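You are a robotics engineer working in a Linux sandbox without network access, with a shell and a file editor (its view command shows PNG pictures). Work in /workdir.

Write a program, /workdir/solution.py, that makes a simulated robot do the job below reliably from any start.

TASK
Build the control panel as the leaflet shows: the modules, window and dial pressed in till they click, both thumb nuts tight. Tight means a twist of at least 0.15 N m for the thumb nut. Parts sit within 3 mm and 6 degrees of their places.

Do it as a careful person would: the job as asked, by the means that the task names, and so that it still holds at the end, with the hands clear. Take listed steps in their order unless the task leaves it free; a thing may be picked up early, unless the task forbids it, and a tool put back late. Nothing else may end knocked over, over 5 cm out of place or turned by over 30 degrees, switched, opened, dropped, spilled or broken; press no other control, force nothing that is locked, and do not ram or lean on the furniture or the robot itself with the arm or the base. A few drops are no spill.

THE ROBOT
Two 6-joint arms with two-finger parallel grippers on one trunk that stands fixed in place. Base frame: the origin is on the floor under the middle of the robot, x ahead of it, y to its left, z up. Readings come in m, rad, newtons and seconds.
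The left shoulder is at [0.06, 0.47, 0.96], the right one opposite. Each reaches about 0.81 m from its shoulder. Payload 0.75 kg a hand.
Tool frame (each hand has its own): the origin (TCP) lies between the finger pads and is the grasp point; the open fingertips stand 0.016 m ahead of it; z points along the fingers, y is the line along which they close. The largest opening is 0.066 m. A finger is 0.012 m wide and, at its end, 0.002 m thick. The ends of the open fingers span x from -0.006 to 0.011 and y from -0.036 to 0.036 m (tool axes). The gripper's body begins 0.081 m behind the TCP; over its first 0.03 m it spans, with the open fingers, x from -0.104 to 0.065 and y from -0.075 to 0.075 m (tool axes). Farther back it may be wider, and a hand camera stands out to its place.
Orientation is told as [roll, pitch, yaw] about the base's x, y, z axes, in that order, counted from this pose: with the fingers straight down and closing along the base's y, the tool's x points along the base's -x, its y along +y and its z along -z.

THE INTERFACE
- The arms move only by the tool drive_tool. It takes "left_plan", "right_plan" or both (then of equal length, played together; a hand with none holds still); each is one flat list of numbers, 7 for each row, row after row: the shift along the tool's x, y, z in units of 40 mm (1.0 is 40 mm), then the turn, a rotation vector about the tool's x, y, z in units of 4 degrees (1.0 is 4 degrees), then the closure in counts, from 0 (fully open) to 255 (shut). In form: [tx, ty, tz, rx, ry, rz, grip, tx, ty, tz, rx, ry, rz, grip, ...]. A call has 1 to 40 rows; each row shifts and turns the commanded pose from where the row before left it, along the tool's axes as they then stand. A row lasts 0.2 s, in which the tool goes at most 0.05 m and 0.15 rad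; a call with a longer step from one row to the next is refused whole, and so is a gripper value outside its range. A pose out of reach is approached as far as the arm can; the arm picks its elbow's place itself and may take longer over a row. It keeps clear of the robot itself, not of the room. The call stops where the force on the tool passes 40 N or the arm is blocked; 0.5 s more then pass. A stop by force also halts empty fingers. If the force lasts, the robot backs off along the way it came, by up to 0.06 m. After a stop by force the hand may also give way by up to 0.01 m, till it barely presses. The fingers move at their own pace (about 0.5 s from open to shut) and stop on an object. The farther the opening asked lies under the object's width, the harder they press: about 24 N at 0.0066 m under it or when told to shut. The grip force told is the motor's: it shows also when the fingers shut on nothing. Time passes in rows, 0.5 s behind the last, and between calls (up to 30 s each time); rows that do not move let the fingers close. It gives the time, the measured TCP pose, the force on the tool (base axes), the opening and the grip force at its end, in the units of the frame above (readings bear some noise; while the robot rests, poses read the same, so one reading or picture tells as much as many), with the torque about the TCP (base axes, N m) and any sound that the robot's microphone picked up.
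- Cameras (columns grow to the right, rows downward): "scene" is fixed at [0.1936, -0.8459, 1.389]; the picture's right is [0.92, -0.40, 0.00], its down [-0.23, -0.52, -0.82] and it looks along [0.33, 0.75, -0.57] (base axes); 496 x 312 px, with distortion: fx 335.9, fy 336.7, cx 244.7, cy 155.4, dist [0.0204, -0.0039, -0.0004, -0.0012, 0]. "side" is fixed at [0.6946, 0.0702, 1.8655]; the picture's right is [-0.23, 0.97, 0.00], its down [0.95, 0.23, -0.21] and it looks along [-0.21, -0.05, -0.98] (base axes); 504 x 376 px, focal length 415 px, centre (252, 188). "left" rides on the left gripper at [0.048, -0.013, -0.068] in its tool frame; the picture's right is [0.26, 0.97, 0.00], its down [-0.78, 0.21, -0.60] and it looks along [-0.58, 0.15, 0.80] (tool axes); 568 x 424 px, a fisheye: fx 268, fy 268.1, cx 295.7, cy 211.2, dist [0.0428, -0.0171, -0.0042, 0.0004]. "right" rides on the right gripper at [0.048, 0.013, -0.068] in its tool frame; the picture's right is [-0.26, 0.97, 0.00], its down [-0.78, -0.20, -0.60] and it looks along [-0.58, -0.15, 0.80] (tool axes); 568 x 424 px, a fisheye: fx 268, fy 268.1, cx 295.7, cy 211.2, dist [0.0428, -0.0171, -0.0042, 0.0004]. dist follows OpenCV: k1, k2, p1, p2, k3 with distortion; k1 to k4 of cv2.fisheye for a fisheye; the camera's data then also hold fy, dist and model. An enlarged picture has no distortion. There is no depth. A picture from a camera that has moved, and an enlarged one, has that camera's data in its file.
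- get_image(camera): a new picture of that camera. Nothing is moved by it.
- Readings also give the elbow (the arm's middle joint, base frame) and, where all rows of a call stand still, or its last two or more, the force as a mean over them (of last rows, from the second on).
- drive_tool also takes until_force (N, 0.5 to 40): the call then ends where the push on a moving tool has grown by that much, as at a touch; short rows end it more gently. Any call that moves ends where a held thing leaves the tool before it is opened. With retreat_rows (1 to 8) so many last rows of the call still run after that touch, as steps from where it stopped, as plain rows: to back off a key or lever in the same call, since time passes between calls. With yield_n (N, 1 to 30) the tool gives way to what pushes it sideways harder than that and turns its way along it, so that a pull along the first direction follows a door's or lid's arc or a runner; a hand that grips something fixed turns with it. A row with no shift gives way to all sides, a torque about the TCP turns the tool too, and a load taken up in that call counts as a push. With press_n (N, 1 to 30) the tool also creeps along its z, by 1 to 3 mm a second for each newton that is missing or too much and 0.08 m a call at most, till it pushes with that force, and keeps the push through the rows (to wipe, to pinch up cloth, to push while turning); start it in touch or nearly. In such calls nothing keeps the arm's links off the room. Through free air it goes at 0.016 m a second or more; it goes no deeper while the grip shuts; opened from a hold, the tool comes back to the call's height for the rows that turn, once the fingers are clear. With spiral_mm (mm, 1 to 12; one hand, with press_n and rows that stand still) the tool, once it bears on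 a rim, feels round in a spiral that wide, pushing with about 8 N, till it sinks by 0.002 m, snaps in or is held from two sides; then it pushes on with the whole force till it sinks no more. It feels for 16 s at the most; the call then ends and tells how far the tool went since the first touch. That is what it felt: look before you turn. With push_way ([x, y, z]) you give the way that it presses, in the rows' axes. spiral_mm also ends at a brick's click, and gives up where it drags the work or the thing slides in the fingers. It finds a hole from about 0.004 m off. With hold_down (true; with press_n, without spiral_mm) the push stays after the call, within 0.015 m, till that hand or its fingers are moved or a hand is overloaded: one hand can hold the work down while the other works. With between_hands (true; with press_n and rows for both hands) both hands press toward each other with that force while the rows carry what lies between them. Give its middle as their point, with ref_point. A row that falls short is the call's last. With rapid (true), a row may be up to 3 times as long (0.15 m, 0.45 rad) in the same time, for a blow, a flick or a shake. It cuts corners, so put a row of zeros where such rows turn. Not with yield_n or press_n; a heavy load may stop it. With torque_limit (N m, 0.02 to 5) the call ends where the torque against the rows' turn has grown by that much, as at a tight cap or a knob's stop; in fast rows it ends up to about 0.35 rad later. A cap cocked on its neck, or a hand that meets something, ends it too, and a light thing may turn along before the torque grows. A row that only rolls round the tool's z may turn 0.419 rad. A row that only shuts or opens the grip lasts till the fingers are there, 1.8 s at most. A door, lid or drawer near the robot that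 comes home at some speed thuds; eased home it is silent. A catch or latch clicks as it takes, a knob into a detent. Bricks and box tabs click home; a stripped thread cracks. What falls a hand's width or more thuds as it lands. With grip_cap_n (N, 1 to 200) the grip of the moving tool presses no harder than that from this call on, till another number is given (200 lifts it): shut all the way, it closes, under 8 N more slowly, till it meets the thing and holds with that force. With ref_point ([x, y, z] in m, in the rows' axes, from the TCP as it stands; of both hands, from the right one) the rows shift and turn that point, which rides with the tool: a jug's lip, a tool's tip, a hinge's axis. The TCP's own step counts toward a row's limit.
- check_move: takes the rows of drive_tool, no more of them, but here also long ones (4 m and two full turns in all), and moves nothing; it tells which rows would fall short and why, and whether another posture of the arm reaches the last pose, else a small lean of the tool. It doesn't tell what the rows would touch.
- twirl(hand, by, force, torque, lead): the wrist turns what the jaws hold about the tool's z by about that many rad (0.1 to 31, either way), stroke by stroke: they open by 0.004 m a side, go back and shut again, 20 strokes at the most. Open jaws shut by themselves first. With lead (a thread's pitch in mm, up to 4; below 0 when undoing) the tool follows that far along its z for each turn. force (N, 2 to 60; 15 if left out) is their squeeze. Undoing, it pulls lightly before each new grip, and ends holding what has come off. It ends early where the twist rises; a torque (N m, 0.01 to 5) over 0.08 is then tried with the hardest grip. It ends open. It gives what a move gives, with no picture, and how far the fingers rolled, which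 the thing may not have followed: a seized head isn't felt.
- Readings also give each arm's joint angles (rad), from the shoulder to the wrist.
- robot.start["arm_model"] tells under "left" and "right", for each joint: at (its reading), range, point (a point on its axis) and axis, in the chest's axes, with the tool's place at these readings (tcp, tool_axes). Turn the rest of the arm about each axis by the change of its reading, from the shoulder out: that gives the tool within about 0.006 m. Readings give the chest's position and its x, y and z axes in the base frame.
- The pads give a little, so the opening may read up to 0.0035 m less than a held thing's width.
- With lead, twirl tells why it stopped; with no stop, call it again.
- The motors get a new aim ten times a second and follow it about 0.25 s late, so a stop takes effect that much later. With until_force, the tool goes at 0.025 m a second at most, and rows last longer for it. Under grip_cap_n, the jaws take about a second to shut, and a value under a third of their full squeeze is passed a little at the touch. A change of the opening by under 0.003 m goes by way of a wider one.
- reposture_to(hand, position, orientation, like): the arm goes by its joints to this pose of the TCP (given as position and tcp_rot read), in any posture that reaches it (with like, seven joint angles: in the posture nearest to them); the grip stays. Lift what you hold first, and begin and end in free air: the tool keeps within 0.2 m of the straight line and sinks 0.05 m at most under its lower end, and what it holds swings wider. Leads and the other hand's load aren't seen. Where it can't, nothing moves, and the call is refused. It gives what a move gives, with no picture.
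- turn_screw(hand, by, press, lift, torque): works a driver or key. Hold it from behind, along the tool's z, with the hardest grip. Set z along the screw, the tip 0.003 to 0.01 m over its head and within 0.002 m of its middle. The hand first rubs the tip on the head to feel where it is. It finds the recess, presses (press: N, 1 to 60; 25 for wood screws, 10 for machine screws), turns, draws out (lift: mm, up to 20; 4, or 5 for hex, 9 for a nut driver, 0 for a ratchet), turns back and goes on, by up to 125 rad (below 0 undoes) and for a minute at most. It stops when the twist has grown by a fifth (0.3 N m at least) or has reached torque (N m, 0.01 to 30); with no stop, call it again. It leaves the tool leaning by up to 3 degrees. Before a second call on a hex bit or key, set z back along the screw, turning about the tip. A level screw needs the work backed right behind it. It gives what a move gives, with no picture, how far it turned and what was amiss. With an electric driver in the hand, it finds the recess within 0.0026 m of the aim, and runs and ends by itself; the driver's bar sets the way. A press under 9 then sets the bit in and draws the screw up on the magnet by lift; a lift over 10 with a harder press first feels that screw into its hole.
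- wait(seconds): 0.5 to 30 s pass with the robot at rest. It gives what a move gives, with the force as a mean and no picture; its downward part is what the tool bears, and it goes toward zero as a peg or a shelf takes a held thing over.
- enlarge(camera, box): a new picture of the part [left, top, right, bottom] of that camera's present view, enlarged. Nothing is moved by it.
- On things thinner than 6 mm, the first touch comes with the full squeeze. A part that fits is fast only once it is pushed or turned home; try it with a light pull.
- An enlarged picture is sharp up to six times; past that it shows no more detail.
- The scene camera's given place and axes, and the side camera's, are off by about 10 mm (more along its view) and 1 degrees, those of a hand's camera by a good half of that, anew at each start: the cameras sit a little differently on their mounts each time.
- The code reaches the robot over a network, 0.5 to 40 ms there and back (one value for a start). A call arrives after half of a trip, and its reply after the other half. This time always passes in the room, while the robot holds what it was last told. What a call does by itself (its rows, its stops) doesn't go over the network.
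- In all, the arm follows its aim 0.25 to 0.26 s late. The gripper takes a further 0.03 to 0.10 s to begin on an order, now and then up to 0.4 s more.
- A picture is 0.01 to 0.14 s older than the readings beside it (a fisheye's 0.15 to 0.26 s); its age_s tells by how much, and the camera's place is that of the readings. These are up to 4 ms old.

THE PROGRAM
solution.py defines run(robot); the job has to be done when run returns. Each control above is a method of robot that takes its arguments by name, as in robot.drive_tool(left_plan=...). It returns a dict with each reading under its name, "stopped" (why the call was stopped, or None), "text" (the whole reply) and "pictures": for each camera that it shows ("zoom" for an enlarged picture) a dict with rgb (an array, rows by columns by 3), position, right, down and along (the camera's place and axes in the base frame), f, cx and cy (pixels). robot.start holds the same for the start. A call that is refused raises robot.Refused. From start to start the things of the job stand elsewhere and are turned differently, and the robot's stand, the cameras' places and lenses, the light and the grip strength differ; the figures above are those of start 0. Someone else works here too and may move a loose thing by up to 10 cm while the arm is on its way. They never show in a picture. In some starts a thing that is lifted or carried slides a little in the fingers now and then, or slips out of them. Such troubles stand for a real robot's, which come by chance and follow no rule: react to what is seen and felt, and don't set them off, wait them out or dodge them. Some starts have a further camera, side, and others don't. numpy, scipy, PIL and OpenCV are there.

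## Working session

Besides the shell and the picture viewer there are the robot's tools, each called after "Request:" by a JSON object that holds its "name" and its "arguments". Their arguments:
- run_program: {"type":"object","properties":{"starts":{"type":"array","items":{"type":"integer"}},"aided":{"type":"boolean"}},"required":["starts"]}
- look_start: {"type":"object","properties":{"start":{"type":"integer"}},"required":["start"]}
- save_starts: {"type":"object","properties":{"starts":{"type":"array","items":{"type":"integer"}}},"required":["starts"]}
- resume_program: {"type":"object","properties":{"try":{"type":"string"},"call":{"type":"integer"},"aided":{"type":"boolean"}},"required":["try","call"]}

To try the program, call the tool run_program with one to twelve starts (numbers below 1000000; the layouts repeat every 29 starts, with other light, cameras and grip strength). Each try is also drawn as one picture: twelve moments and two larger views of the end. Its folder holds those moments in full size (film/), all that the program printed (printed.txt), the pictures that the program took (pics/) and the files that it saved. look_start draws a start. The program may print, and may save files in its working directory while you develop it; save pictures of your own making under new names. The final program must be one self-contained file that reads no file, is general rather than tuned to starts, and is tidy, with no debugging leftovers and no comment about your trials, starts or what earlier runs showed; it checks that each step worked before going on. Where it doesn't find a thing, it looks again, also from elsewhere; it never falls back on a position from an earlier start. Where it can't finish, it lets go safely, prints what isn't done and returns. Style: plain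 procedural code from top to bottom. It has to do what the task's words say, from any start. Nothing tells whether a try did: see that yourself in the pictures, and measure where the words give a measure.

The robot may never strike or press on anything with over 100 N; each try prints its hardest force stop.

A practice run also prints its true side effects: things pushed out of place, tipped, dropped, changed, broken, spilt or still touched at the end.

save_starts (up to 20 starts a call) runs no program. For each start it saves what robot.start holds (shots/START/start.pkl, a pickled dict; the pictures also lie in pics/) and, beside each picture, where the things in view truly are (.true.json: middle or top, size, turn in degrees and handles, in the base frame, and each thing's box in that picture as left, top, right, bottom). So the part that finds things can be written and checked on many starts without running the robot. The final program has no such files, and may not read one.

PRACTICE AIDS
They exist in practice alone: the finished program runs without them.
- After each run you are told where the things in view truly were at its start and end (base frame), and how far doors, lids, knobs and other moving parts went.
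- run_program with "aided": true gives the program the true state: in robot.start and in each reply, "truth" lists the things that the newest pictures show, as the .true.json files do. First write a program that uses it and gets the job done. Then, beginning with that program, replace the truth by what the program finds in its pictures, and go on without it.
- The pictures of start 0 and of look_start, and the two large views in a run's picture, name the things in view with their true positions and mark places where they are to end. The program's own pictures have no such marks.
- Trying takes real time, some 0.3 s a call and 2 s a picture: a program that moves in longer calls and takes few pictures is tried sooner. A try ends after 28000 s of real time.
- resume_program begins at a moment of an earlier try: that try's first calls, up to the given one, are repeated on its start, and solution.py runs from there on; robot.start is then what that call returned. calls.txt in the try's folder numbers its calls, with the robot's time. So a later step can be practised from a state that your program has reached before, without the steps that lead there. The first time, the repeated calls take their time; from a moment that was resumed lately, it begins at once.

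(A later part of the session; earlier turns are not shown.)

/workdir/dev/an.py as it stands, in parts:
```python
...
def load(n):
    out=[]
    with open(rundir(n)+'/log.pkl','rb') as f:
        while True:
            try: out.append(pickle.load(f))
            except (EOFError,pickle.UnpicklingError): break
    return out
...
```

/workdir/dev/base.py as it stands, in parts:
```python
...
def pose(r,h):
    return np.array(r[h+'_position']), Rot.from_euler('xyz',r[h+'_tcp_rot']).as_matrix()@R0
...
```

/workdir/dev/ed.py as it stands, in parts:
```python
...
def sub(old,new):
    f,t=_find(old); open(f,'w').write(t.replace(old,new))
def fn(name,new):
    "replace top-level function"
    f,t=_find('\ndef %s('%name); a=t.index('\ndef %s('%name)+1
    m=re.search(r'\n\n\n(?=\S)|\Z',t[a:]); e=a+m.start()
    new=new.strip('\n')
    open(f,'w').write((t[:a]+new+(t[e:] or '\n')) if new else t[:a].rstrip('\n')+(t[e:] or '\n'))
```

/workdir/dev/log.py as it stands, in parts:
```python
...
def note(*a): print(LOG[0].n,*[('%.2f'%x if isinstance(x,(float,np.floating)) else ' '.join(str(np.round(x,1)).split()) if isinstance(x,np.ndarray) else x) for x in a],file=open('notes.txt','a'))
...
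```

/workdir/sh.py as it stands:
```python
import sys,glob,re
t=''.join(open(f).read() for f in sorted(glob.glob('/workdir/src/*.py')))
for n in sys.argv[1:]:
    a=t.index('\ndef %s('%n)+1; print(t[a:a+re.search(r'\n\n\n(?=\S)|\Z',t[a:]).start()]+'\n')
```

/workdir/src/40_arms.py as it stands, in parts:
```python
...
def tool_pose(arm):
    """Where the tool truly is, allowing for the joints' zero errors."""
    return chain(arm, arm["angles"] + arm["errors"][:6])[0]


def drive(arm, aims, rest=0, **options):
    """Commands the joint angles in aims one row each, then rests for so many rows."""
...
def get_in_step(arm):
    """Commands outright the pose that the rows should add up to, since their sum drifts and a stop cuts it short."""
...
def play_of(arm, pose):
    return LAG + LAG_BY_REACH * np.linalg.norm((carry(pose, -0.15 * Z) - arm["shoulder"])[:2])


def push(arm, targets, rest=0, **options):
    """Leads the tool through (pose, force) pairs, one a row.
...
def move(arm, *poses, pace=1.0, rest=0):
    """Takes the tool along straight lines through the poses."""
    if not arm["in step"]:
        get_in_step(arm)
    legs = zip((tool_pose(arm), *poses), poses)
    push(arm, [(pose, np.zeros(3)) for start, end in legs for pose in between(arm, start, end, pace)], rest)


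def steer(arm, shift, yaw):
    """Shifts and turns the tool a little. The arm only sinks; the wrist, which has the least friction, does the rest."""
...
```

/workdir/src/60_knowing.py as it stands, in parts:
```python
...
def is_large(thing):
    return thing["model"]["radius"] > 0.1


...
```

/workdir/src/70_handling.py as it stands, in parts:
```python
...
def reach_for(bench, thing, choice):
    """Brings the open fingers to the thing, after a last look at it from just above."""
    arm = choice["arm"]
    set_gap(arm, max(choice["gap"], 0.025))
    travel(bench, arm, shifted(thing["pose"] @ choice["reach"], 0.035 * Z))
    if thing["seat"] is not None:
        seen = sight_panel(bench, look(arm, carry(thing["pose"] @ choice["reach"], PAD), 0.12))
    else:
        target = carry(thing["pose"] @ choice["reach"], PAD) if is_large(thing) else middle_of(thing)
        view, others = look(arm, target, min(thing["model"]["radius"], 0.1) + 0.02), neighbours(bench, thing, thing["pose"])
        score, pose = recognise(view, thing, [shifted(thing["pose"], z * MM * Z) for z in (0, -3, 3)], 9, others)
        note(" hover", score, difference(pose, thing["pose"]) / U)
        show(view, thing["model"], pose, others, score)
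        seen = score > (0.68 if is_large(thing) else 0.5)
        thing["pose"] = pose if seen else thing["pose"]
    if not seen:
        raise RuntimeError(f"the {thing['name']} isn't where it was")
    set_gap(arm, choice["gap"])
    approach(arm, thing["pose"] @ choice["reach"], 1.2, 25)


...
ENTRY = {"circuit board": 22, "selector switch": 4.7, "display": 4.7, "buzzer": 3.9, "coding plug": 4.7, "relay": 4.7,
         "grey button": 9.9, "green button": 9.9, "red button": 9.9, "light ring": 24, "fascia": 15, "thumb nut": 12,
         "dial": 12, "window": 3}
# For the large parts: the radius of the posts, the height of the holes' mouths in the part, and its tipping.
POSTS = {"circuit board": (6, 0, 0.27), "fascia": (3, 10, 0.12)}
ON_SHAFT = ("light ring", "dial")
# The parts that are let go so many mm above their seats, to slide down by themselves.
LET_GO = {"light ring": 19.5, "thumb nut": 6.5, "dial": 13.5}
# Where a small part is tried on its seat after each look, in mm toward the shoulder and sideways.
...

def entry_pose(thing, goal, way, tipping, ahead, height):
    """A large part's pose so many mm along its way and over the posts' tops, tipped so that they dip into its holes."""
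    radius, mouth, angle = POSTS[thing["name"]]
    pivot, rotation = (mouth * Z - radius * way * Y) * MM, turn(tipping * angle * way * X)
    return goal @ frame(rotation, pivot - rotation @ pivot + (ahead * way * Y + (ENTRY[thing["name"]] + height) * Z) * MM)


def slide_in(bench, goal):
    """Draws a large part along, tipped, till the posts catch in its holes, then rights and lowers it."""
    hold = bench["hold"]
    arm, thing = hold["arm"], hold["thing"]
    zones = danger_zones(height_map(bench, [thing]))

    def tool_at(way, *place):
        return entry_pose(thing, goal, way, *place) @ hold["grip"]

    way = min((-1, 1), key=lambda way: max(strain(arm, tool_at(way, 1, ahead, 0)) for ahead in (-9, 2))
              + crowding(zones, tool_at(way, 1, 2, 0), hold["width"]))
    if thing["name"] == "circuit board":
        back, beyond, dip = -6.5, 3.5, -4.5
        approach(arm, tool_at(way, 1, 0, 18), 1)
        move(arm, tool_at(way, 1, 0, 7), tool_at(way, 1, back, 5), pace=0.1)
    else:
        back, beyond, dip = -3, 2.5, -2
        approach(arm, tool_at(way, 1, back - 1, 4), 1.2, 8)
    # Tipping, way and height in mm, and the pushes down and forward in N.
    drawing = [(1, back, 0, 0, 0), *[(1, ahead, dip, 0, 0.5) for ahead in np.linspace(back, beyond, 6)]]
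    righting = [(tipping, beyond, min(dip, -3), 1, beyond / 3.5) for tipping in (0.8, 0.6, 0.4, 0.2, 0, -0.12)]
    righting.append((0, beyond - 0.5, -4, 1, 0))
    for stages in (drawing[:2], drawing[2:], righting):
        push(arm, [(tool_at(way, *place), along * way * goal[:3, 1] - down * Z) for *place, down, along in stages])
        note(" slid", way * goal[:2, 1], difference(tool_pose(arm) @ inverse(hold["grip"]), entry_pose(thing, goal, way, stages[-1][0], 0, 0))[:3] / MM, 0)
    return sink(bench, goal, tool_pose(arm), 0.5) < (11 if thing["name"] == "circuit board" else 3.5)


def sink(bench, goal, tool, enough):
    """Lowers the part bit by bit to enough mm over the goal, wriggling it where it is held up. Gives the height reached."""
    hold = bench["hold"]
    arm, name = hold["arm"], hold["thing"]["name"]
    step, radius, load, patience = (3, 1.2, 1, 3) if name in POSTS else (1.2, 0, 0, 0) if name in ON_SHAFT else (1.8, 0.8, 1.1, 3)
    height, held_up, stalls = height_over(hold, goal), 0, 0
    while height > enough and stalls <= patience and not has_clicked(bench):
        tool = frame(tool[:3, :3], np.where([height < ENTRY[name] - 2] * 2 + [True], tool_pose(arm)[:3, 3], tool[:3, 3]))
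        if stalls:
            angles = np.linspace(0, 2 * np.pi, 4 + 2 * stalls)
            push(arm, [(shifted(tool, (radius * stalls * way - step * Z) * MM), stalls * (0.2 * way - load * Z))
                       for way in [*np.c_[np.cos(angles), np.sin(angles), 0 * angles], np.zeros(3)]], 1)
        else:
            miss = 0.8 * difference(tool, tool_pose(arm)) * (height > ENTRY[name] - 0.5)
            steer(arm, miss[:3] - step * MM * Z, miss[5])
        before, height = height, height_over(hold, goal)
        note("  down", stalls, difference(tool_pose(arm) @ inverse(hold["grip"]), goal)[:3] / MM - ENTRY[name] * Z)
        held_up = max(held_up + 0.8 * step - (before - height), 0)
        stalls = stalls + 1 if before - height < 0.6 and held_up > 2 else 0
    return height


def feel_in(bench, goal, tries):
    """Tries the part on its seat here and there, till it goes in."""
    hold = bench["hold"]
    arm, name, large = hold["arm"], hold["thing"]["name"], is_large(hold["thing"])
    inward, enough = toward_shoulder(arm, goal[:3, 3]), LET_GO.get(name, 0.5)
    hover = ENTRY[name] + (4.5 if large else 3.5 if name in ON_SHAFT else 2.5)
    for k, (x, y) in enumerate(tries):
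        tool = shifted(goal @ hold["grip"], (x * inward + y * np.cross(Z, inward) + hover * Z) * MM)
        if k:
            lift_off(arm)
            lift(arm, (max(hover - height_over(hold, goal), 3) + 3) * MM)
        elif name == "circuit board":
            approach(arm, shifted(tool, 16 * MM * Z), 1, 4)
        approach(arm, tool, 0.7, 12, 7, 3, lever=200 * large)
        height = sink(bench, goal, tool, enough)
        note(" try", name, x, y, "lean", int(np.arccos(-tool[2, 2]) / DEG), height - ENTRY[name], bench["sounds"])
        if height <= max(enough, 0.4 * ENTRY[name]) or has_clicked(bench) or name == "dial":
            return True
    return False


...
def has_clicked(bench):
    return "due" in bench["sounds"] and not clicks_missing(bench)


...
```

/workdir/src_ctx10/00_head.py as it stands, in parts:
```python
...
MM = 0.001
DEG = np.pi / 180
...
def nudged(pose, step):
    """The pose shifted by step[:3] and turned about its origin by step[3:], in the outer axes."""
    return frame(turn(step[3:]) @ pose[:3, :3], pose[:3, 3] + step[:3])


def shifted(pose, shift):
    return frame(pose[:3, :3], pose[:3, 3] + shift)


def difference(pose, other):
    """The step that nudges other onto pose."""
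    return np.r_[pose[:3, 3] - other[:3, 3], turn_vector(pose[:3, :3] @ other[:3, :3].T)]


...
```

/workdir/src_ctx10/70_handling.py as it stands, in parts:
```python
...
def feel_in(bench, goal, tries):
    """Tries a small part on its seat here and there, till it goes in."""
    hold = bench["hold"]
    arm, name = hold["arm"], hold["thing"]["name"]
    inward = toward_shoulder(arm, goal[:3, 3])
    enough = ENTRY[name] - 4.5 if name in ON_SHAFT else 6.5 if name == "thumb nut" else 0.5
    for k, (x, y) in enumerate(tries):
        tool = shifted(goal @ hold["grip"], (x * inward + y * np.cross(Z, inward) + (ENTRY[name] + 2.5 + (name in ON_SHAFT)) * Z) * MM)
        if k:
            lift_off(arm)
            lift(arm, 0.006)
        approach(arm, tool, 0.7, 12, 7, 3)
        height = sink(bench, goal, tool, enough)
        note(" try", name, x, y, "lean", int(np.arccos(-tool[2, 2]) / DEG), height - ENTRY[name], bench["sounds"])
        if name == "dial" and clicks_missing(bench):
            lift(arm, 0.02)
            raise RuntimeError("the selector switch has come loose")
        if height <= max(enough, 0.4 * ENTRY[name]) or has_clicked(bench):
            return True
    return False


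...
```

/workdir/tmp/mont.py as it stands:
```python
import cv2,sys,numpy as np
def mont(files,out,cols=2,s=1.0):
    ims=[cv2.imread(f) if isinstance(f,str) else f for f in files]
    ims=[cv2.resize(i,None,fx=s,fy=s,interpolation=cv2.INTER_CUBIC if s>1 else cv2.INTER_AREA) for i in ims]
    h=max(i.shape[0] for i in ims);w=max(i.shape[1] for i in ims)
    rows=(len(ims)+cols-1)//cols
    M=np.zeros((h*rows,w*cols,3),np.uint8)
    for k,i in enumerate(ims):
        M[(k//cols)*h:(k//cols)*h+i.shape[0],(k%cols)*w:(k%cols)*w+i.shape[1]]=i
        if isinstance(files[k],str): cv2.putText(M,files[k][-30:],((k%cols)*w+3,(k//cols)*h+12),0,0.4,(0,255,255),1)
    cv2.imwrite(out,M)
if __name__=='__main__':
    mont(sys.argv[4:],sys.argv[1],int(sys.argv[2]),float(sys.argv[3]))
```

View /workdir/tmp/a.png

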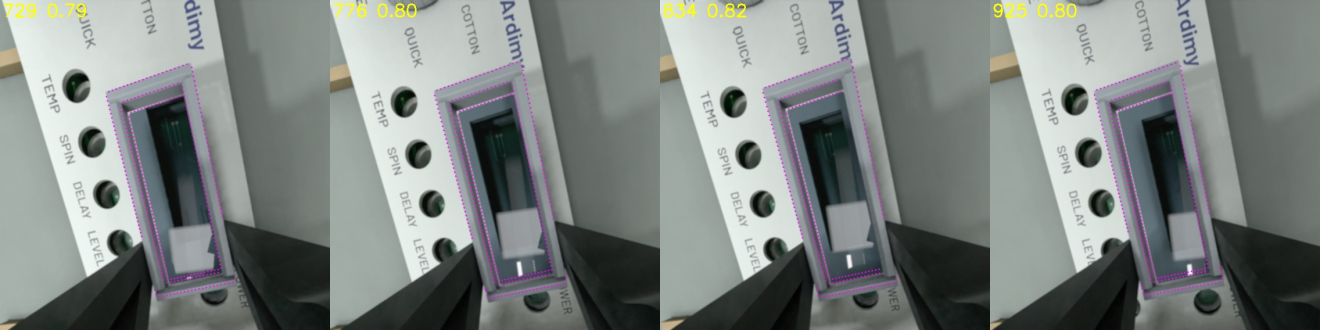

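```bash
cd /workdir; cat src/20_parts.py
```

```text
# ---------------------------------------------------------------- the kit
# A part's x runs along the panel to the right, its y to the back, its z up from its foot.

BUTTON_SPOTS = [(-24, -25), (4, -25), (32, -25), (60, -25), (94, -25), (100, 22)]
POST_SPOTS = [(-138, 0), (138, 0)]


def socket(x, y, width, depth, top):
    outer = (width + 5.7, None) if depth is None else (width + 5.35, depth + 5.35)
    inner = (width + 0.8, None if depth is None else depth + 0.8)
    return prism(x, y, *outer, 2, top, holes=[(x, y, *inner)], shade=1, weight=(1, 0.3))


def chamfered(width, height, chamfer):
    return (prism(0, 0, width, None, chamfer, height - chamfer),
            prism(0, 0, width - 2 * chamfer, None, 0, chamfer, weight=(0, 0.3)),
            prism(0, 0, width - 2 * chamfer, None, height - chamfer, height, weight=(0.3, 0)))


def digit(x):
    return prism(x, 0.3, 12.4, 16.5, 17.95, 17.95, holes=[(x, 4.3, 9.6, 5.8), (x, -3.3, 9.6, 6.5)], shade=1,
                 weight=(0.5, 0))


STATION = shape(
    3,
    prism(0, 22, 897, 500, -9, 0, weight=(0.3, 0)),
    *[prism(x, y, 23, None, 0, 6, holes=[(x, y, 15, None)]) for x in (-310, -260, -210) for y in (-27.7, 27.7)],
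    *[prism(x, -137, 8, 80, 0, 9) for x in (-98, 81)], *[prism(247.5, y, 112, 8, 0, 9) for y in (-132, 57.5)])
HOUSING = shape(
    2,
    prism(0, 0, 306, 102, 0, 19.5, holes=[(0, 0, 300, 96)]), prism(0, 0, 300, 96, 0, 3, weight=(0.3, 0)),
    *[prism(x, 0, 3, 92, 3, 8, shade=1, weight=(0.5, 0)) for x in (-80, 0, 80)],
    *[prism(x, y, width, None, foot, top, bevel) for x, y in POST_SPOTS
      for width, foot, top, bevel in ((18, 3, 8, 0), (12, 8, 30, 1.2), (5.7, 30, 45, 1))])
BOARD = shape(
    2,
    prism(0, 0, 296, 92, 0, 2, holes=[(x, y, 13, None) for x, y in POST_SPOTS], weight=(1, 0)),
    *[socket(x, y, 14, None, 11.9) for x, y in BUTTON_SPOTS],
    socket(-54, -29, 14, None, 5.9), socket(124, -28, 18, 12, 6.7), socket(32, 20, 80, 30, 6.7),
    socket(-85, 0, 28, 28, 6.7), socket(-122, 27, 20, 15, 6.7), socket(-122, -27, 20, 15, 6.7),
    prism(-35, 18, 26, 24, 2, 19, 0.6), prism(128, 34, 8, None, 2, 12, 0.6), prism(-58, 37, 8, None, 2, 12, 0.6))
FASCIA = shape(
    2,
    prism(0, 0, 306, 102, 10, 13, weight=(1, 0),
          holes=[(-85, 0, 41.3, None), (32, 20, 71.4, 23.5), *[(x, y, 6.6, None) for x, y in POST_SPOTS],
                 *[(x, y, 15.3, None) for x, y in BUTTON_SPOTS]]),
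    prism(0, 0, 306, 102, 0, 10, holes=[(0, 0, 300, 96)], weight=(0, 0.3)))
SELECTOR = shape(1, prism(0, 0, 28, 28, 0, 12, 0.6), prism(0, 0, 6, None, 12, 35.2),
                 prism(0, 0, 4.4, None, 35.2, 36, weight=(0.5, 0)))
DISPLAY = shape(1.5, prism(0, 0, 80, 30, 0, 18, 0.6), prism(0, -10, 70.6, 2.1, 17.95, 17.95, shade=1),
                digit(-19.4), digit(0.4), digit(17.4))
BUZZER = shape(0.7, *chamfered(14, 15, 1), prism(0, 0, 3.1, None, 14.97, 14.97, shade=1, weight=(2, 0)))
PLUG = shape(1, prism(0, 0, 18, 12, 0, 17, 0.6))
RELAY = shape(1, prism(0, 0, 20, 15, 0, 16, 0.6))
BUTTON = shape(0.8, *chamfered(14, 30, 1.5))
RING = shape(1, prism(0, 0, 37, None, 0, 1.5, holes=[(0, 0, 8.3, None)], weight=(0, 0)),
             prism(0, 0, 40, None, 1.5, 8.5, holes=[(0, 0, 6.8, None)]),
             prism(0, 0, 37, None, 8.5, 10, holes=[(0, 0, 8.3, None)], weight=(0.5, 0)))
NUT = shape(0.8, prism(0, 0, 14, None, 0, 4.8, holes=[(0, 0, 6.6, None)], weight=(0, 0.5)),
            prism(0, 0, 22, None, 4.8, 15.2, weight=(1, 0.5)),
            prism(0, 0, 20.4, None, 15.2, 16, holes=[(0, 0, 6.6, None)], weight=(1, 0)))
DIAL = shape(1.5, prism(0, 0, 45.9, None, 0, 18.1, weight=(0.7, 1)), prism(0, 0, 42, None, 18.1, 20, weight=(0.2, 0)))
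WINDOW = shape(1.5, prism(0, 0, 70.6, 22.6, 0, 3, weight=(0, 0.3)),
               prism(0, 0, 78, 32, 3, 10.5, 0.4, holes=[(0, 0, 68, 23)], weight=(1, 0.5)))
LANE = shape(20, prism(0, 0, 326, 122, 0, 20))
LEAFLET = shape(20, prism(0, 150, 440, 300, -4, 0))
RACK_CORNER = frame(None, np.array([600, 0, 0]) * MM)
LEAFLET_STAND = frame(turn(60 * DEG * X), np.array([-30, 116, 0]) * MM)


def kind(model, folds, colour, pinches=(), ups=(Z,), reversible=False):
    """A kind of thing. It looks the same in so many turns about its z, or in all if folds is 0.

    colour bounds its redness, blueness and lightness, as logarithms against the mat's.
    A pinch is a place to grip it: middle, the closing line's angles from its y, width, drawback.
    ups are the axes that may point upward while it lies about. A reversible thing has no top or bottom.
    """
    alike = [turn(Z * yaw) @ flip for yaw in np.linspace(0, 2 * np.pi, folds or 24, endpoint=False)
             for flip in [np.eye(3), turn(np.pi * X)][:1 + reversible]]
    return {"model": model, "folds": folds, "colour": np.reshape(colour, (3, 2)), "pinches": pinches, "ups": ups,
            "reversible": reversible, "alike": np.array([frame(rotation) for rotation in alike])}


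def box_pinches(width, depth, height):
    return [((0, 0, height), (90, 270), width, 0), ((0, 0, height), ACROSS, depth, 0)]


ACROSS, ANY_WAY = (0, 180), range(0, 360, 15)
PALE_GREY = (-0.04, 0.04, 0.035, 0.12, -1.0, 1.2)
BUTTON_PINCHES = [((0, 0, 20), ANY_WAY, 14, 0)]
KINDS = {
    "station": kind(STATION, 1, (-0.2, 0.2, -0.2, 0.2, -1.0, 1.0)),
    "housing": kind(HOUSING, 2, (-0.12, 0.04, 0.04, 0.2, -2.5, 0.0)),
    "circuit board": kind(BOARD, 1, (-2.0, -0.15, -1.0, -0.06, -2.0, 0.5),
                          [((x, -25, 7.5), range(half - 45, half + 46, 15), 19.7, abs(x) / 60)
                           for x in (-24, 4, 32) for half in ACROSS]),
    "fascia": kind(FASCIA, 1, (0.0, 0.06, -0.03, 0.05, -0.2, 1.2),
                   [((x, y, 10), ACROSS, width, drawback + x / 40)
                    for x in (13, 30) for y, width, drawback in ((41.4, 19.3, 0), (-21.4, 59.3, 1))]),
    "selector switch": kind(SELECTOR, 4, (0.225, 0.6, -0.7, -0.05, -1.8, 0.4),
                            box_pinches(28, 28, 10) + [((0, 0, z), ANY_WAY, 6, z / 10 - 1) for z in (20, 29)], (Z, X)),
    "display": kind(DISPLAY, 1, (-0.25, 0.04, 0.04, 0.25, -3.5, 0.1),
                    [((x, 0, 13), ACROSS, 30, abs(x) / 25) for x in (-20, 0, 20)], (Z, Y)),
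    "buzzer": kind(BUZZER, 0, (-0.14, 0.07, -0.01, 0.15, -3.5, -0.1), [((0, 0, 11.5), ANY_WAY, 14, 0)], (Z, X)),
    "coding plug": kind(PLUG, 2, (0.35, 0.85, -2.0, -0.17, -1.8, 0.7), box_pinches(18, 12, 12.5), (Z, X, Y), True),
    "relay": kind(RELAY, 2, (-2.0, -0.04, 0.22, 1.2, -2.0, 0.7), box_pinches(20, 15, 12), (Z, X, Y), True),
    "grey button": kind(BUTTON, 0, PALE_GREY, BUTTON_PINCHES, (Z, X), True),
    "green button": kind(BUTTON, 0, (-2.0, -0.3, -1.2, -0.18, -1.5, 0.8), BUTTON_PINCHES, (Z, X), True),
    "red button": kind(BUTTON, 0, (0.35, 2.0, -0.28, 0.15, -2.5, 0.5), BUTTON_PINCHES, (Z, X), True),
    "light ring": kind(RING, 0, (-0.16, -0.04, 0.05, 0.16, -0.7, 1.2), [((0, 0, 5.5), ANY_WAY, 40, 0)], (Z,), True),
    "thumb nut": kind(NUT, 0, (-0.01, 0.2, -0.15, 0.11, -2.0, 1.2), [((0, 0, 9), ANY_WAY, 22, 0)], (Z, X)),
    "dial": dict(kind(DIAL, 0, PALE_GREY, [((0, 0, 11), ANY_WAY, 46, 0)]), alike=np.eye(4)[None]),
    "window": kind(WINDOW, 2, (-0.25, 0.06, -0.08, 0.2, -3.5, -0.6),
                   [((x, 0, 7.5), ACROSS, 32, abs(x) / 25) for x in (-20, 0, 20)]),
}

# The leaflet's steps: the part, and its seat in the housing's frame in mm.
STEPS = [
    ("circuit board", (0, 0, 8)),
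    ("selector switch", (-85, 0, 10)), ("display", (32, 20, 10)),
    ("buzzer", (-54, -29, 10)), ("coding plug", (124, -28, 10)), ("relay", (-122, 27, 10)), ("relay", (-122, -27, 10)),
    *[(colour + " button", (x, y, 10)) for colour, (x, y) in zip(["grey"] * 4 + ["green", "red"], BUTTON_SPOTS)],
    ("light ring", (-85, 0, 22)),
    ("fascia", (0, 0, 20)),
    *[("thumb nut", (x, y, 33)) for x, y in POST_SPOTS],
    ("dial", (-85, 0, 34)), ("window", (32, 20, 30)),
]
```

```bash
cd /workdir; cat dev/lg.py; cat src/00_head.py | sed -n 1,70p; grep -h "try dial" runs/034_*/notes.txt | head -20
```

```text
# lg.py RUN START FROM TO : readings
import sys; sys.path.insert(0,'/workdir/dev')
import an,numpy as np
r,s,a,b=map(int,sys.argv[1:5]); L=an.load((r,s)); np.set_printoptions(precision=2,suppress=True,linewidth=200)
for n in range(a,b+1):
    name,kw,q,t=L[n]; h='left' if 'left_plan' in kw or kw.get('hand')=='left' else 'right'
    if h+'_position' in q: print(n,name[:5],h[0],len(kw.get(h+'_plan',[]))//7,'t%.1f'%q['time'],np.round(np.array(q[h+'_position'])*1e3).astype(int),'F',np.round(q[h+'_ft_force']).astype(int),'T',np.array(q[h+'_torque']),'gap %.1f'%(q[h+'_finger_gap']*1e3),'g',q[h+'_grip_force'],'j',np.array(q[h+'_joint angles'])[4:])
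"""Builds the control panel of the leaflet with two arms and their hand cameras."""
import re
from contextlib import suppress

import cv2
import numpy as np
from scipy import ndimage
from scipy.optimize import least_squares
from scipy.spatial.transform import Rotation

MM = 0.001
DEG = np.pi / 180
X, Y, Z = np.eye(3)


# ---------------------------------------------------------------- poses

def unit(v):
    return v / (np.linalg.norm(v, axis=-1, keepdims=True) + 1e-12)


def turn(vector):
    return cv2.Rodrigues(np.asarray(vector, float))[0]


def turn_vector(rotation):
    return Rotation.from_matrix(rotation).as_rotvec()


def frame(rotation=None, place=(0, 0, 0)):
    pose = np.eye(4)
    if rotation is not None:
        pose[:3, :3] = rotation
    pose[:3, 3] = place
    return pose


def inverse(pose):
    return frame(pose[:3, :3].T, -pose[:3, :3].T @ pose[:3, 3])


def carry(pose, points):
    return points @ pose[:3, :3].T + pose[:3, 3]


def nudged(pose, step):
    """The pose shifted by step[:3] and turned about its origin by step[3:], in the outer axes."""
    return frame(turn(step[3:]) @ pose[:3, :3], pose[:3, 3] + step[:3])


def shifted(pose, shift):
    return frame(pose[:3, :3], pose[:3, 3] + shift)


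def difference(pose, other):
    """The step that nudges other onto pose."""
    return np.r_[pose[:3, 3] - other[:3, 3], turn_vector(pose[:3, :3] @ other[:3, :3].T)]


def yaw_of(pose):
    return np.arctan2(pose[1, 0], pose[0, 0])


def spread(shift, angle):
    """Covariance of a step, from standard deviations in mm and degrees, for all axes or for each."""
    return np.diag(np.r_[np.ones(3) * shift * MM, np.ones(3) * angle * DEG] ** 2)
581  try dial 0 0 lean 10 -0.70 ['due']
607  try dial 0 0 lean 10 0.88 ['due']
593  try dial 0 0 lean 10 0.69 ['due']
583  try dial 0 0 lean 0 0.56 ['due']
719  try dial 0 0 lean 10 4.39 ['due']
579  try dial 0 0 lean 10 5.19 ['due']
489  try dial 0 0 lean 11 1.20 ['due']
787  try dial 0 0 lean 10 6.30 ['due']
819  try dial 0 0 lean 30 3.68 ['due']
555  try dial 0 0 lean 1 1.27 ['due']
584  try dial 0 0 lean 0 4.56 ['due']
592  try dial 0 0 lean 0 6.16 ['due']
601  try dial 0 0 lean 10 5.49 ['due']
641  try dial 0 0 lean 10 4.07 ['due']
```

```bash
cd /workdir; cat > tmp/dl.py <<'E'
import sys,glob,re; sys.path.insert(0,'/workdir/dev')
import an,numpy as np
np.set_printoptions(precision=1,suppress=True,linewidth=200)
for d in sorted(glob.glob('/workdir/runs/034_*')):
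    s=int(d.split('start')[1]); L=an.load((34,s))
    for l in open(d+'/notes.txt'):
        if 'try dial' in l:
            n=int(l.split()[0]); kw=L[n][1]; h='left' if 'left_plan' in kw else 'right'
            P=[np.array(L[k][2][h+'_position'])*1e3 for k in range(n-2,n+3)]
            print(s,n,[len(L[k][1].get(h+'_plan',[]))//7 for k in range(n-1,n+3)],*np.diff(P,axis=0))
E
python3 tmp/dl.py
```

```text
103 581 [1, 1, 1, 3] [-0.4  0.1 -2.1] [-0.6  0.3 -2.6] [ 0.2  0.7 -0.1] [-0.7 -0.3  0. ]
107 607 [1, 1, 1, 3] [-0.3  0.7 -0.9] [ 1.6 -0.8 -0.9] [-0.2  0.5 -1.2] [-0.5  0.5 -0.1]
111 593 [1, 1, 1, 3] [0.1 0.1 0.2] [ 0.2 -0.3 -1.4] [ 0.1  0.4 -0.1] [-0.6 -0.3  0.1]
115 583 [1, 1, 1, 3] [ 0.8 -0.3  0. ] [-0.7  0.5 -1.8] [-0.5  0.5  0. ] [ 0.1 -0.1  0.2]
58 719 [1, 1, 1, 3] [ 0.3 -0.3  0.2] [ 0.7 -0.1  0.1] [-0.5  0.2  0. ] [ 0.5 -0.1 -0.3]
62 579 [1, 1, 1, 3] [1.1 0.1 1.8] [ 0.6 -0.7  1.5] [0.3 0.9 0.9] [ 0.7 -1.5 -0.2]
68 489 [1, 1, 1, 3] [ 0.  -0.1 -0.6] [ 0.3 -0.5 -0.8] [-0.4  0.5 -0.2] [ 1.1 -0.6 -0.5]
72 787 [1, 1, 1, 3] [ 1.7 -0.9  5.5] [ 0.4 -1.7  1.9] [-0.2  0.4 -0.1] [-0.3  0.4  0.2]
72 819 [1, 1, 1, 3] [ 0.3 -0.4  0.8] [ 0.2 -0.2  0.3] [0.1 0.  0.1] [0.  0.  0.1]
75 555 [1, 1, 1, 3] [-0.1  0.6 -1.1] [-0.5 -0.1 -1.1] [-0.4 -0.4 -0.1] [1.5 1.3 0. ]
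75 584 [1, 1, 1, 3] [1.1 0.9 0.8] [-0.2 -0.3  0.2] [ 0.9 -0.1  0.2] [-0.4  0.   0.1]
79 592 [1, 1, 1, 3] [-0.5 -0.6  1.6] [ 1.3 -1.9  3.9] [-0.4  1.2 -2.9] [-1.3  0.4 -4.1]
89 601 [1, 1, 1, 3] [-0.2  0.8  2.6] [ 0.5 -0.3  1.5] [0.1 0.7 0.1] [-0.6 -0.1  0.1]
91 641 [1, 1, 1, 3] [ 0.5 -0.5  0.5] [-0.4 -1.3  0.3] [ 0.6  0.1 -0.9] [-0.9  0.2 -1. ]
```

```bash
cd /workdir; cat > tmp/dl2.py <<'E'
import sys,glob,re; sys.path.insert(0,'/workdir/dev')
import an,numpy as np
np.set_printoptions(precision=1,suppress=True,linewidth=200)
for s,a,b in ((72,780,790),(79,586,595),(62,573,581),(89,731,740)):
    L=an.load((34,s)); print('==',s); last=None
    N=[l.strip() for l in open(f'/workdir/runs/034_start{s}/notes.txt')]
    for k in range(a,b):
        name,kw,q,t=L[k]
        if name!='drive_tool': print(k,name); continue
        h='left' if 'left_plan' in kw else 'right'
        j=np.array(q[h+'_joint angles'])[[0,1,3,4,5,6]]*1e3; p=np.array(q[h+'_position'])*1e3
        rows=np.reshape(kw[h+'_plan'],(-1,7)); 
        print(k,len(rows),rows[:,:3].sum(0)*40,rows[:,3:6].sum(0)*69.8,'dj',(j-last[0]) if last else j,'dp',(p-last[1]) if last else p,[l for l in N if l.startswith(f'{k} ')][:1])
        last=(j,p)
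E
python3 tmp/dl2.py | sed 's/  */ /g'
```

```text
== 72
780 enlarge
781 reposture_to
782 9 [-47.2 175.2 -15.5] [-4.5 39.8 82.8] dj [ 665. 1087. 482. -33. 1401. -51.] dp [558.2 88.5 851. ] []
783 enlarge
784 enlarge
785 6 [22. -6.9 29.1] [ 1.1 12. -1.2] dj [ 5. -97. 296. 2. -191. 6.] dp [-15.9 7.5 -31.8] ['785 approach [ 1.2 -1.2 4.6] 0.05 [ 6. -17. -6. 0. -3. 5.]']
786 1 [-11.1 1.9 -22.5] [ -6. -42.1 -1.7] dj [ 0. -4. -10. -4. 5. 1.] dp [ 1.7 -0.9 5.5] ['786 approach [-0.5 -0.4 -0.9] -0.10 [ 5. -41. -17. 0. -0. 2.]']
787 1 [ 0.3 -0.6 1.2] [2.6 0.6 1. ] dj [ 2. -3. 0. 0. -4. 2.] dp [ 0.4 -1.7 1.9] ['787 down 0 [ 1.1 -1.3 6.3]']
788 1 [3.9 2.3 8. ] [-4.9 14. -1.1] dj [ 0. 0. 2. -2. 0. 0.] dp [-0.2 0.4 -0.1] []
789 3 [0. 0. 0.] [0. 0. 0.] dj [ 0. 0. -2. -1. 4. 0.] dp [-0.3 0.4 0.2] []
== 79
586 enlarge
587 6 [14.4 -6. 32.3] [11.9 7.5 11.9] dj [ 749. 967. 803. 28. 1349. -1321.] dp [480.6 71.7 822.2] ['587 approach [-1.2 -1.6 0.5] 0.01 [ -2. -10. -8. 1. 2. -2.]']
588 1 [-2. -0.2 -0. ] [ 1.2 -10.1 -0.4] dj [ 0. 0. 2. 3. -2. 0.] dp [-0.8 -0.6 -0.9] ['588 approach [-0.4 -1.1 1.4] 0.02 [ -2. -10. -10. 6. 2. -2.]']
589 1 [-1.1 0.2 0. ] [-1. -5.6 -0.4] dj [0. 2. 1. 6. 0. 0.] dp [-0.8 -0.4 -0.4] ['589 approach [ 0.4 -0.7 1.8] -0.09 [ -2. -11. -9. 7. -2. -5.]']
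590 1 [-3.4 1.8 -4.1] [-11.2 12.5 2.7] dj [ 1. 1. -1. -11. 0. 3.] dp [ 0.7 0.7 -1. ] ['590 approach [-0.3 -1.4 2.8] -0.10 [ 6. -14. -23. 1. 5. 3.]']
591 1 [ -2.4 3.6 -16.2] [-25.8 -10.9 8.5] dj [ 2. -3. 0. 2. 2. 2.] dp [-0.5 -0.6 1.6] ['591 approach [ 0.2 -0.8 1.2] 0.01 [ 5. -40. -21. 4. 2. -4.]']
592 1 [-0.4 0.4 1.2] [-2.2 -2.3 -0.3] dj [ 0. -7. 3. 0. -9. 0.] dp [ 1.3 -1.9 3.9] ['592 down 0 [ 1.3 -1.4 6.2]']
593 1 [ 4.4 -1.6 6. ] [ 6.9 6.9 -8.9] dj [ 0. 0. 9. -2. -7. 0.] dp [-0.4 1.2 -2.9] []
594 3 [0. 0. 0.] [0. 0. 0.] dj [ 0. 0. 16. 2. -14. -2.] dp [-1.3 0.4 -4.1] []
== 62
573 9 [ 3.7 195. -26.3] [-129.6 33. -557.2] dj [ 681. 951. 735. -61. 1237. 176.] dp [549. 88.2 856.4] []
574 enlarge
575 enlarge
576 6 [25.4 -6.9 27.8] [ 0.7 17.7 9.1] dj [ 10. -38. 173. -5. -132. 16.] dp [-13.9 3.7 -29.2] ['576 approach [-0.3 -1.3 -1.2] 0.02 [ 6. -6. -10. 1. 1. 5.]']
577 1 [-0.1 -1.3 1.2] [ 6.2 -1.7 -1.6] dj [0. 3. 1. 7. 0. 0.] dp [-1.1 -0.9 -2.8] ['577 approach [ 0.8 -0.3 1.5] -0.06 [ 6. -11. -5. -1. -7. 4.]']
578 1 [-5.5 0.7 -7.4] [ -3.7 -13.9 0.5] dj [ 2. 4. -12. -4. 9. 2.] dp [1.1 0.1 1.8] ['578 approach [-0.3 -0.4 -0.2] -0.10 [ 6. -18. -12. -2. -7. 3.]']
579 1 [ 0.3 -0.4 1.2] [2.1 0.2 1.1] dj [ 0. 0. -3. 0. 0. 0.] dp [ 0.6 -0.7 1.5] ['579 down 0 [ 0.9 -0.2 5.2]']
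580 1 [-2.5 3.4 -6.4] [-2.4 -5. -4.4] dj [ 0. 0. -6. -5. 8. 0.] dp [0.3 0.9 0.9] []
== 89
731 6 [-3.4 0.7 31.6] [-2.7 28.6 -2.5] dj [ 553. 1101. 691. 503. 1147. 1927.] dp [552.1 -63.5 802.5] ['731 approach [ 0.1 1.5 -0.1] 0.09 [ 6. -5. -17. 3. 4. -1.]']
732 1 [1.3 0.1 0.8] [-0.5 8.7 -1.7] dj [ 0. 4. 0. 5. 0. -2.] dp [-1.1 0.7 -1.9] ['732 approach [1.2 0.8 1.8] 0.06 [ 5. -6. -18. 8. 1. -6.]']
733 1 [ 2. 2.7 -4.3] [-8.9 -5.8 1.7] dj [ 0. 7. -12. -4. 5. 4.] dp [0.6 0.3 0. ] ['733 approach [0.5 0.5 1.8] -0.08 [ 5. -12. -23. -1. 2. 6.]']
734 1 [ 4.9 1.6 -6.8] [-8.6 9.6 -2.8] dj [ 0. 0. -9. 0. 5. 1.] dp [0.8 0.8 3.3] ['734 approach [-0.3 -0.3 -1.5] -0.13 [ 4. -24. -13. 0. -3. 6.]']
735 1 [-1.1 -0.2 1.5] [ 1.2 -1.2 2.2] dj [ 0. 0. 0. 0. -2. 0.] dp [0.4 0.3 0.2] ['735 down 0 [0.7 0.6 4.2]']
736 1 [-1.3 -0.5 1.4] [ 2.8 -2.5 2.2] dj [ 0. -2. -9. -1. 9. 4.] dp [0.2 0.5 2.6] ['736 down 0 [0.8 1.1 6.8]']
737 8 [ 4.6 -1.5 -8.6] [ -5.7 1.9 -13.9] dj [ 0. 2. 7. -6. -3. 0.] dp [ 0.1 -2.3 -3.3] ['737 down 1 [ 1. -1.4 3.3]']
738 1 [-0. -0.7 2.1] [3.7 5.8 2.6] dj [ 0. 0. 2. 4. 0. -2.] dp [-0.5 0.9 -0.3] ['738 down 0 [ 0.4 -0.4 3.1]']
739 8 [-2.2 -0.1 0.6] [-3.9 -6.1 -2.6] dj [ 2. -2. 14. 0. -14. -3.] dp [-1.1 -0.2 -3.7] ['739 down 1 [-0.6 -0.6 -0.6]']
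```

```bash
cd /workdir; rm -rf src_ctx11; cp -r src src_ctx11; cat dev/ed.py; cd dev; python3 - <<'E'
from ed import *
fn('approach','''def smooth(share):
    share = np.clip(share, 0, 1)
    return share * share * (3 - 2 * share)


def approach(arm, pose, tolerance, lever=0, patience=6):
    """Goes over the pose, eases down to it, and corrects its aim till it is within the tolerance.

    That holds for points as far from the tool as the lever, too. Both are in mm.
    """
    if not arm["in step"]:
        get_in_step(arm)
    start = tool_pose(arm)
    way = difference(shifted(pose, 0.5 * MM * Z), start)
    times = np.linspace(0, 1, 4 + int(np.linalg.norm(way[:3]) / (5 * MM) + np.linalg.norm(way[3:]) / 0.06))[1:]
    shares = [np.where(np.arange(6) == 2, smooth((time - 0.1) / 0.9), smooth(time / 0.5)) for time in times]
    push(arm, [(nudged(start, share * way), np.zeros(3)) for share in shares])
    sinking, blocked = np.minimum(arm["lag"], play_of(arm, pose)[1]) - 0.002, 0
    for attempt in range(patience):
        miss, yaw = difference(pose, tool_pose(arm))[:3] / MM, difference(pose, tool_pose(arm))[5]
        note("  approach", miss, yaw / DEG, np.round(arm["lag"] * 1e3))
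        grace = 0.6 * attempt / patience
        if max(np.hypot(*miss[:2]), abs(yaw) * lever) < tolerance + grace and abs(miss[2]) < 1.3 + 2 * grace:
            return
        blocked += miss[2] < -3.5
        if blocked > 2:
            raise RuntimeError("something is in the way")
        if np.hypot(*miss[:2]) > 3.5 or miss[2] > 1.3 or pose[2, 2] > -0.7:
            move(arm, shifted(pose, 0.15 * miss * MM))
            # Shoulder and elbow take up their play again, to be ready to sink.
            drive(arm, [arm["angles"] + np.where([0, 1, 1, 0, 0, 0], np.maximum(sinking, arm["lag"]), arm["lag"])])
        else:
            steer(arm, np.clip(miss, -5, [5, 5, 0]) * MM, yaw)
''')
fn('entry_pose','');fn('slide_in','')
sub('''# For the large parts: the radius of the posts, the height of the holes' mouths in the part, and its tipping.
POSTS = {"circuit board": (6, 0, 0.27), "fascia": (3, 10, 0.12)}
''','')
sub('(3, 1.2, 1, 3) if name in POSTS else','(3, 1.2, 1, 3) if is_large(hold["thing"]) else')
sub('''before - height < 0.6 and held_up > 2 else 0''','''before - height < 0.6 and held_up > np.clip(height - ENTRY[name] + 1.5, 2, 4) else 0''')
sub('''approach(arm, thing["pose"] @ choice["reach"], 1.2, 25)''','''approach(arm, thing["pose"] @ choice["reach"], 1.2)''')
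sub('''            approach(arm, shifted(tool, 16 * MM * Z), 1, 4)
        approach(arm, tool, 0.7, 12, 7, 3, lever=200 * large)
''','''            approach(arm, shifted(tool, 16 * MM * Z), 1.2)
        approach(arm, tool, 0.7, 200 * large, 14 if name == "dial" else 6)
        if name == "dial":
            # It is let go just over the shaft, since any side force would lever the selector switch out.
            return True
''')
sub('''or has_clicked(bench) or name == "dial":''','''or has_clicked(bench):''')
sub('''(4.5 if large else 3.5 if name in ON_SHAFT else 2.5)''','''(4.5 if large else 2.8 if name in ON_SHAFT else 2.5)''')
sub('''"thumb nut": 6.5, "dial": 13.5}''','''"thumb nut": 6.5}''')
E
cd ..; grep -n "relax(" src/*.py; python3 sh.py place_panel panel_top sight_panel find_panel
```

```text
import glob,re,sys
def _find(old):
    hits=[(f,open(f).read()) for f in sorted(glob.glob('/workdir/src/*.py'))+['/workdir/dev/log.py']]
    hits=[(f,t) for f,t in hits if old in t]
    assert len(hits)==1 and hits[0][1].count(old)==1,('matches',[(f,t.count(old)) for f,t in hits],old[:80])
    return hits[0]
def sub(old,new):
    f,t=_find(old); open(f,'w').write(t.replace(old,new))
def fn(name,new):
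    "replace top-level function"
    f,t=_find('\ndef %s('%name); a=t.index('\ndef %s('%name)+1
    m=re.search(r'\n\n\n(?=\S)|\Z',t[a:]); e=a+m.start()
    new=new.strip('\n')
    open(f,'w').write((t[:a]+new+(t[e:] or '\n')) if new else t[:a].rstrip('\n')+(t[e:] or '\n'))
src/70_handling.py:40:def relax(arm, rest=0):
src/70_handling.py:92:    relax(arm)
src/70_handling.py:149:            relax(arm, rest=2)
src/75_nuts.py:76:            relax(arm)
def place_panel(bench, pose):
    """Moves the housing and all that is fitted to it."""
    for thing in bench["things"]:
        if thing["seat"] is not None:
            thing["pose"] = pose @ thing["seat"]

def panel_top(bench):
    """The uppermost large part of the panel."""
    return [thing for thing in bench["things"] if thing["seat"] is not None and is_large(thing)][-1]

def sight_panel(bench, view):
    """Brings the panel's pose up to date from a view. Tells whether the view shows it."""
    top = panel_top(bench)
    others = neighbours(bench, top, top["pose"])
    level = frame(turn(Z * yaw_of(top["pose"])), top["pose"][:3, 3])
    for shift, angle, needed in ((7, 1.5, 0.75), (24, 9, 0.55)):
        found = seek(view, top["model"], level, shift, angle, others, 0.3)
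        note(" panel", found["share"], difference(found["pose"], level) / U)
        doubt = np.linalg.inv(found["information"] + np.linalg.inv(spread(10, [0.3, 0.3, 1])))
        if found["share"] > needed and np.trace(doubt[:3, :3]) < (1.5 * MM) ** 2 and found["pose"][2, 2] > 0.999:
            place_panel(bench, found["pose"] @ inverse(top["seat"]))
            show(view, top["model"], found["pose"], others, found["share"])
            return True
    show(view, top["model"], found["pose"], others, found["share"])
    return False

def find_panel(bench):
    """Looks at the panel from above, and seeks it if it has been moved. Gives the view."""
    top = panel_top(bench)
    for twist in (0, 60, -60):
        view = look_at(bench, nearest_arm(bench, middle_of(top)), middle_of(top), 0.26, 0.2, twist)
        if sight_panel(bench, view):
            return view
        yaws = yaw_of(top["pose"]) + np.arange(-45, 45, 1.5) * DEG
        for score, pose in scan([[view]], top, shifted(bench["station"], top["seat"][2, 3] * Z), yaws)[:1]:
            if score > 0.6:
                place_panel(bench, pose @ inverse(top["seat"]))
    raise LookupError("the housing isn't found")
```

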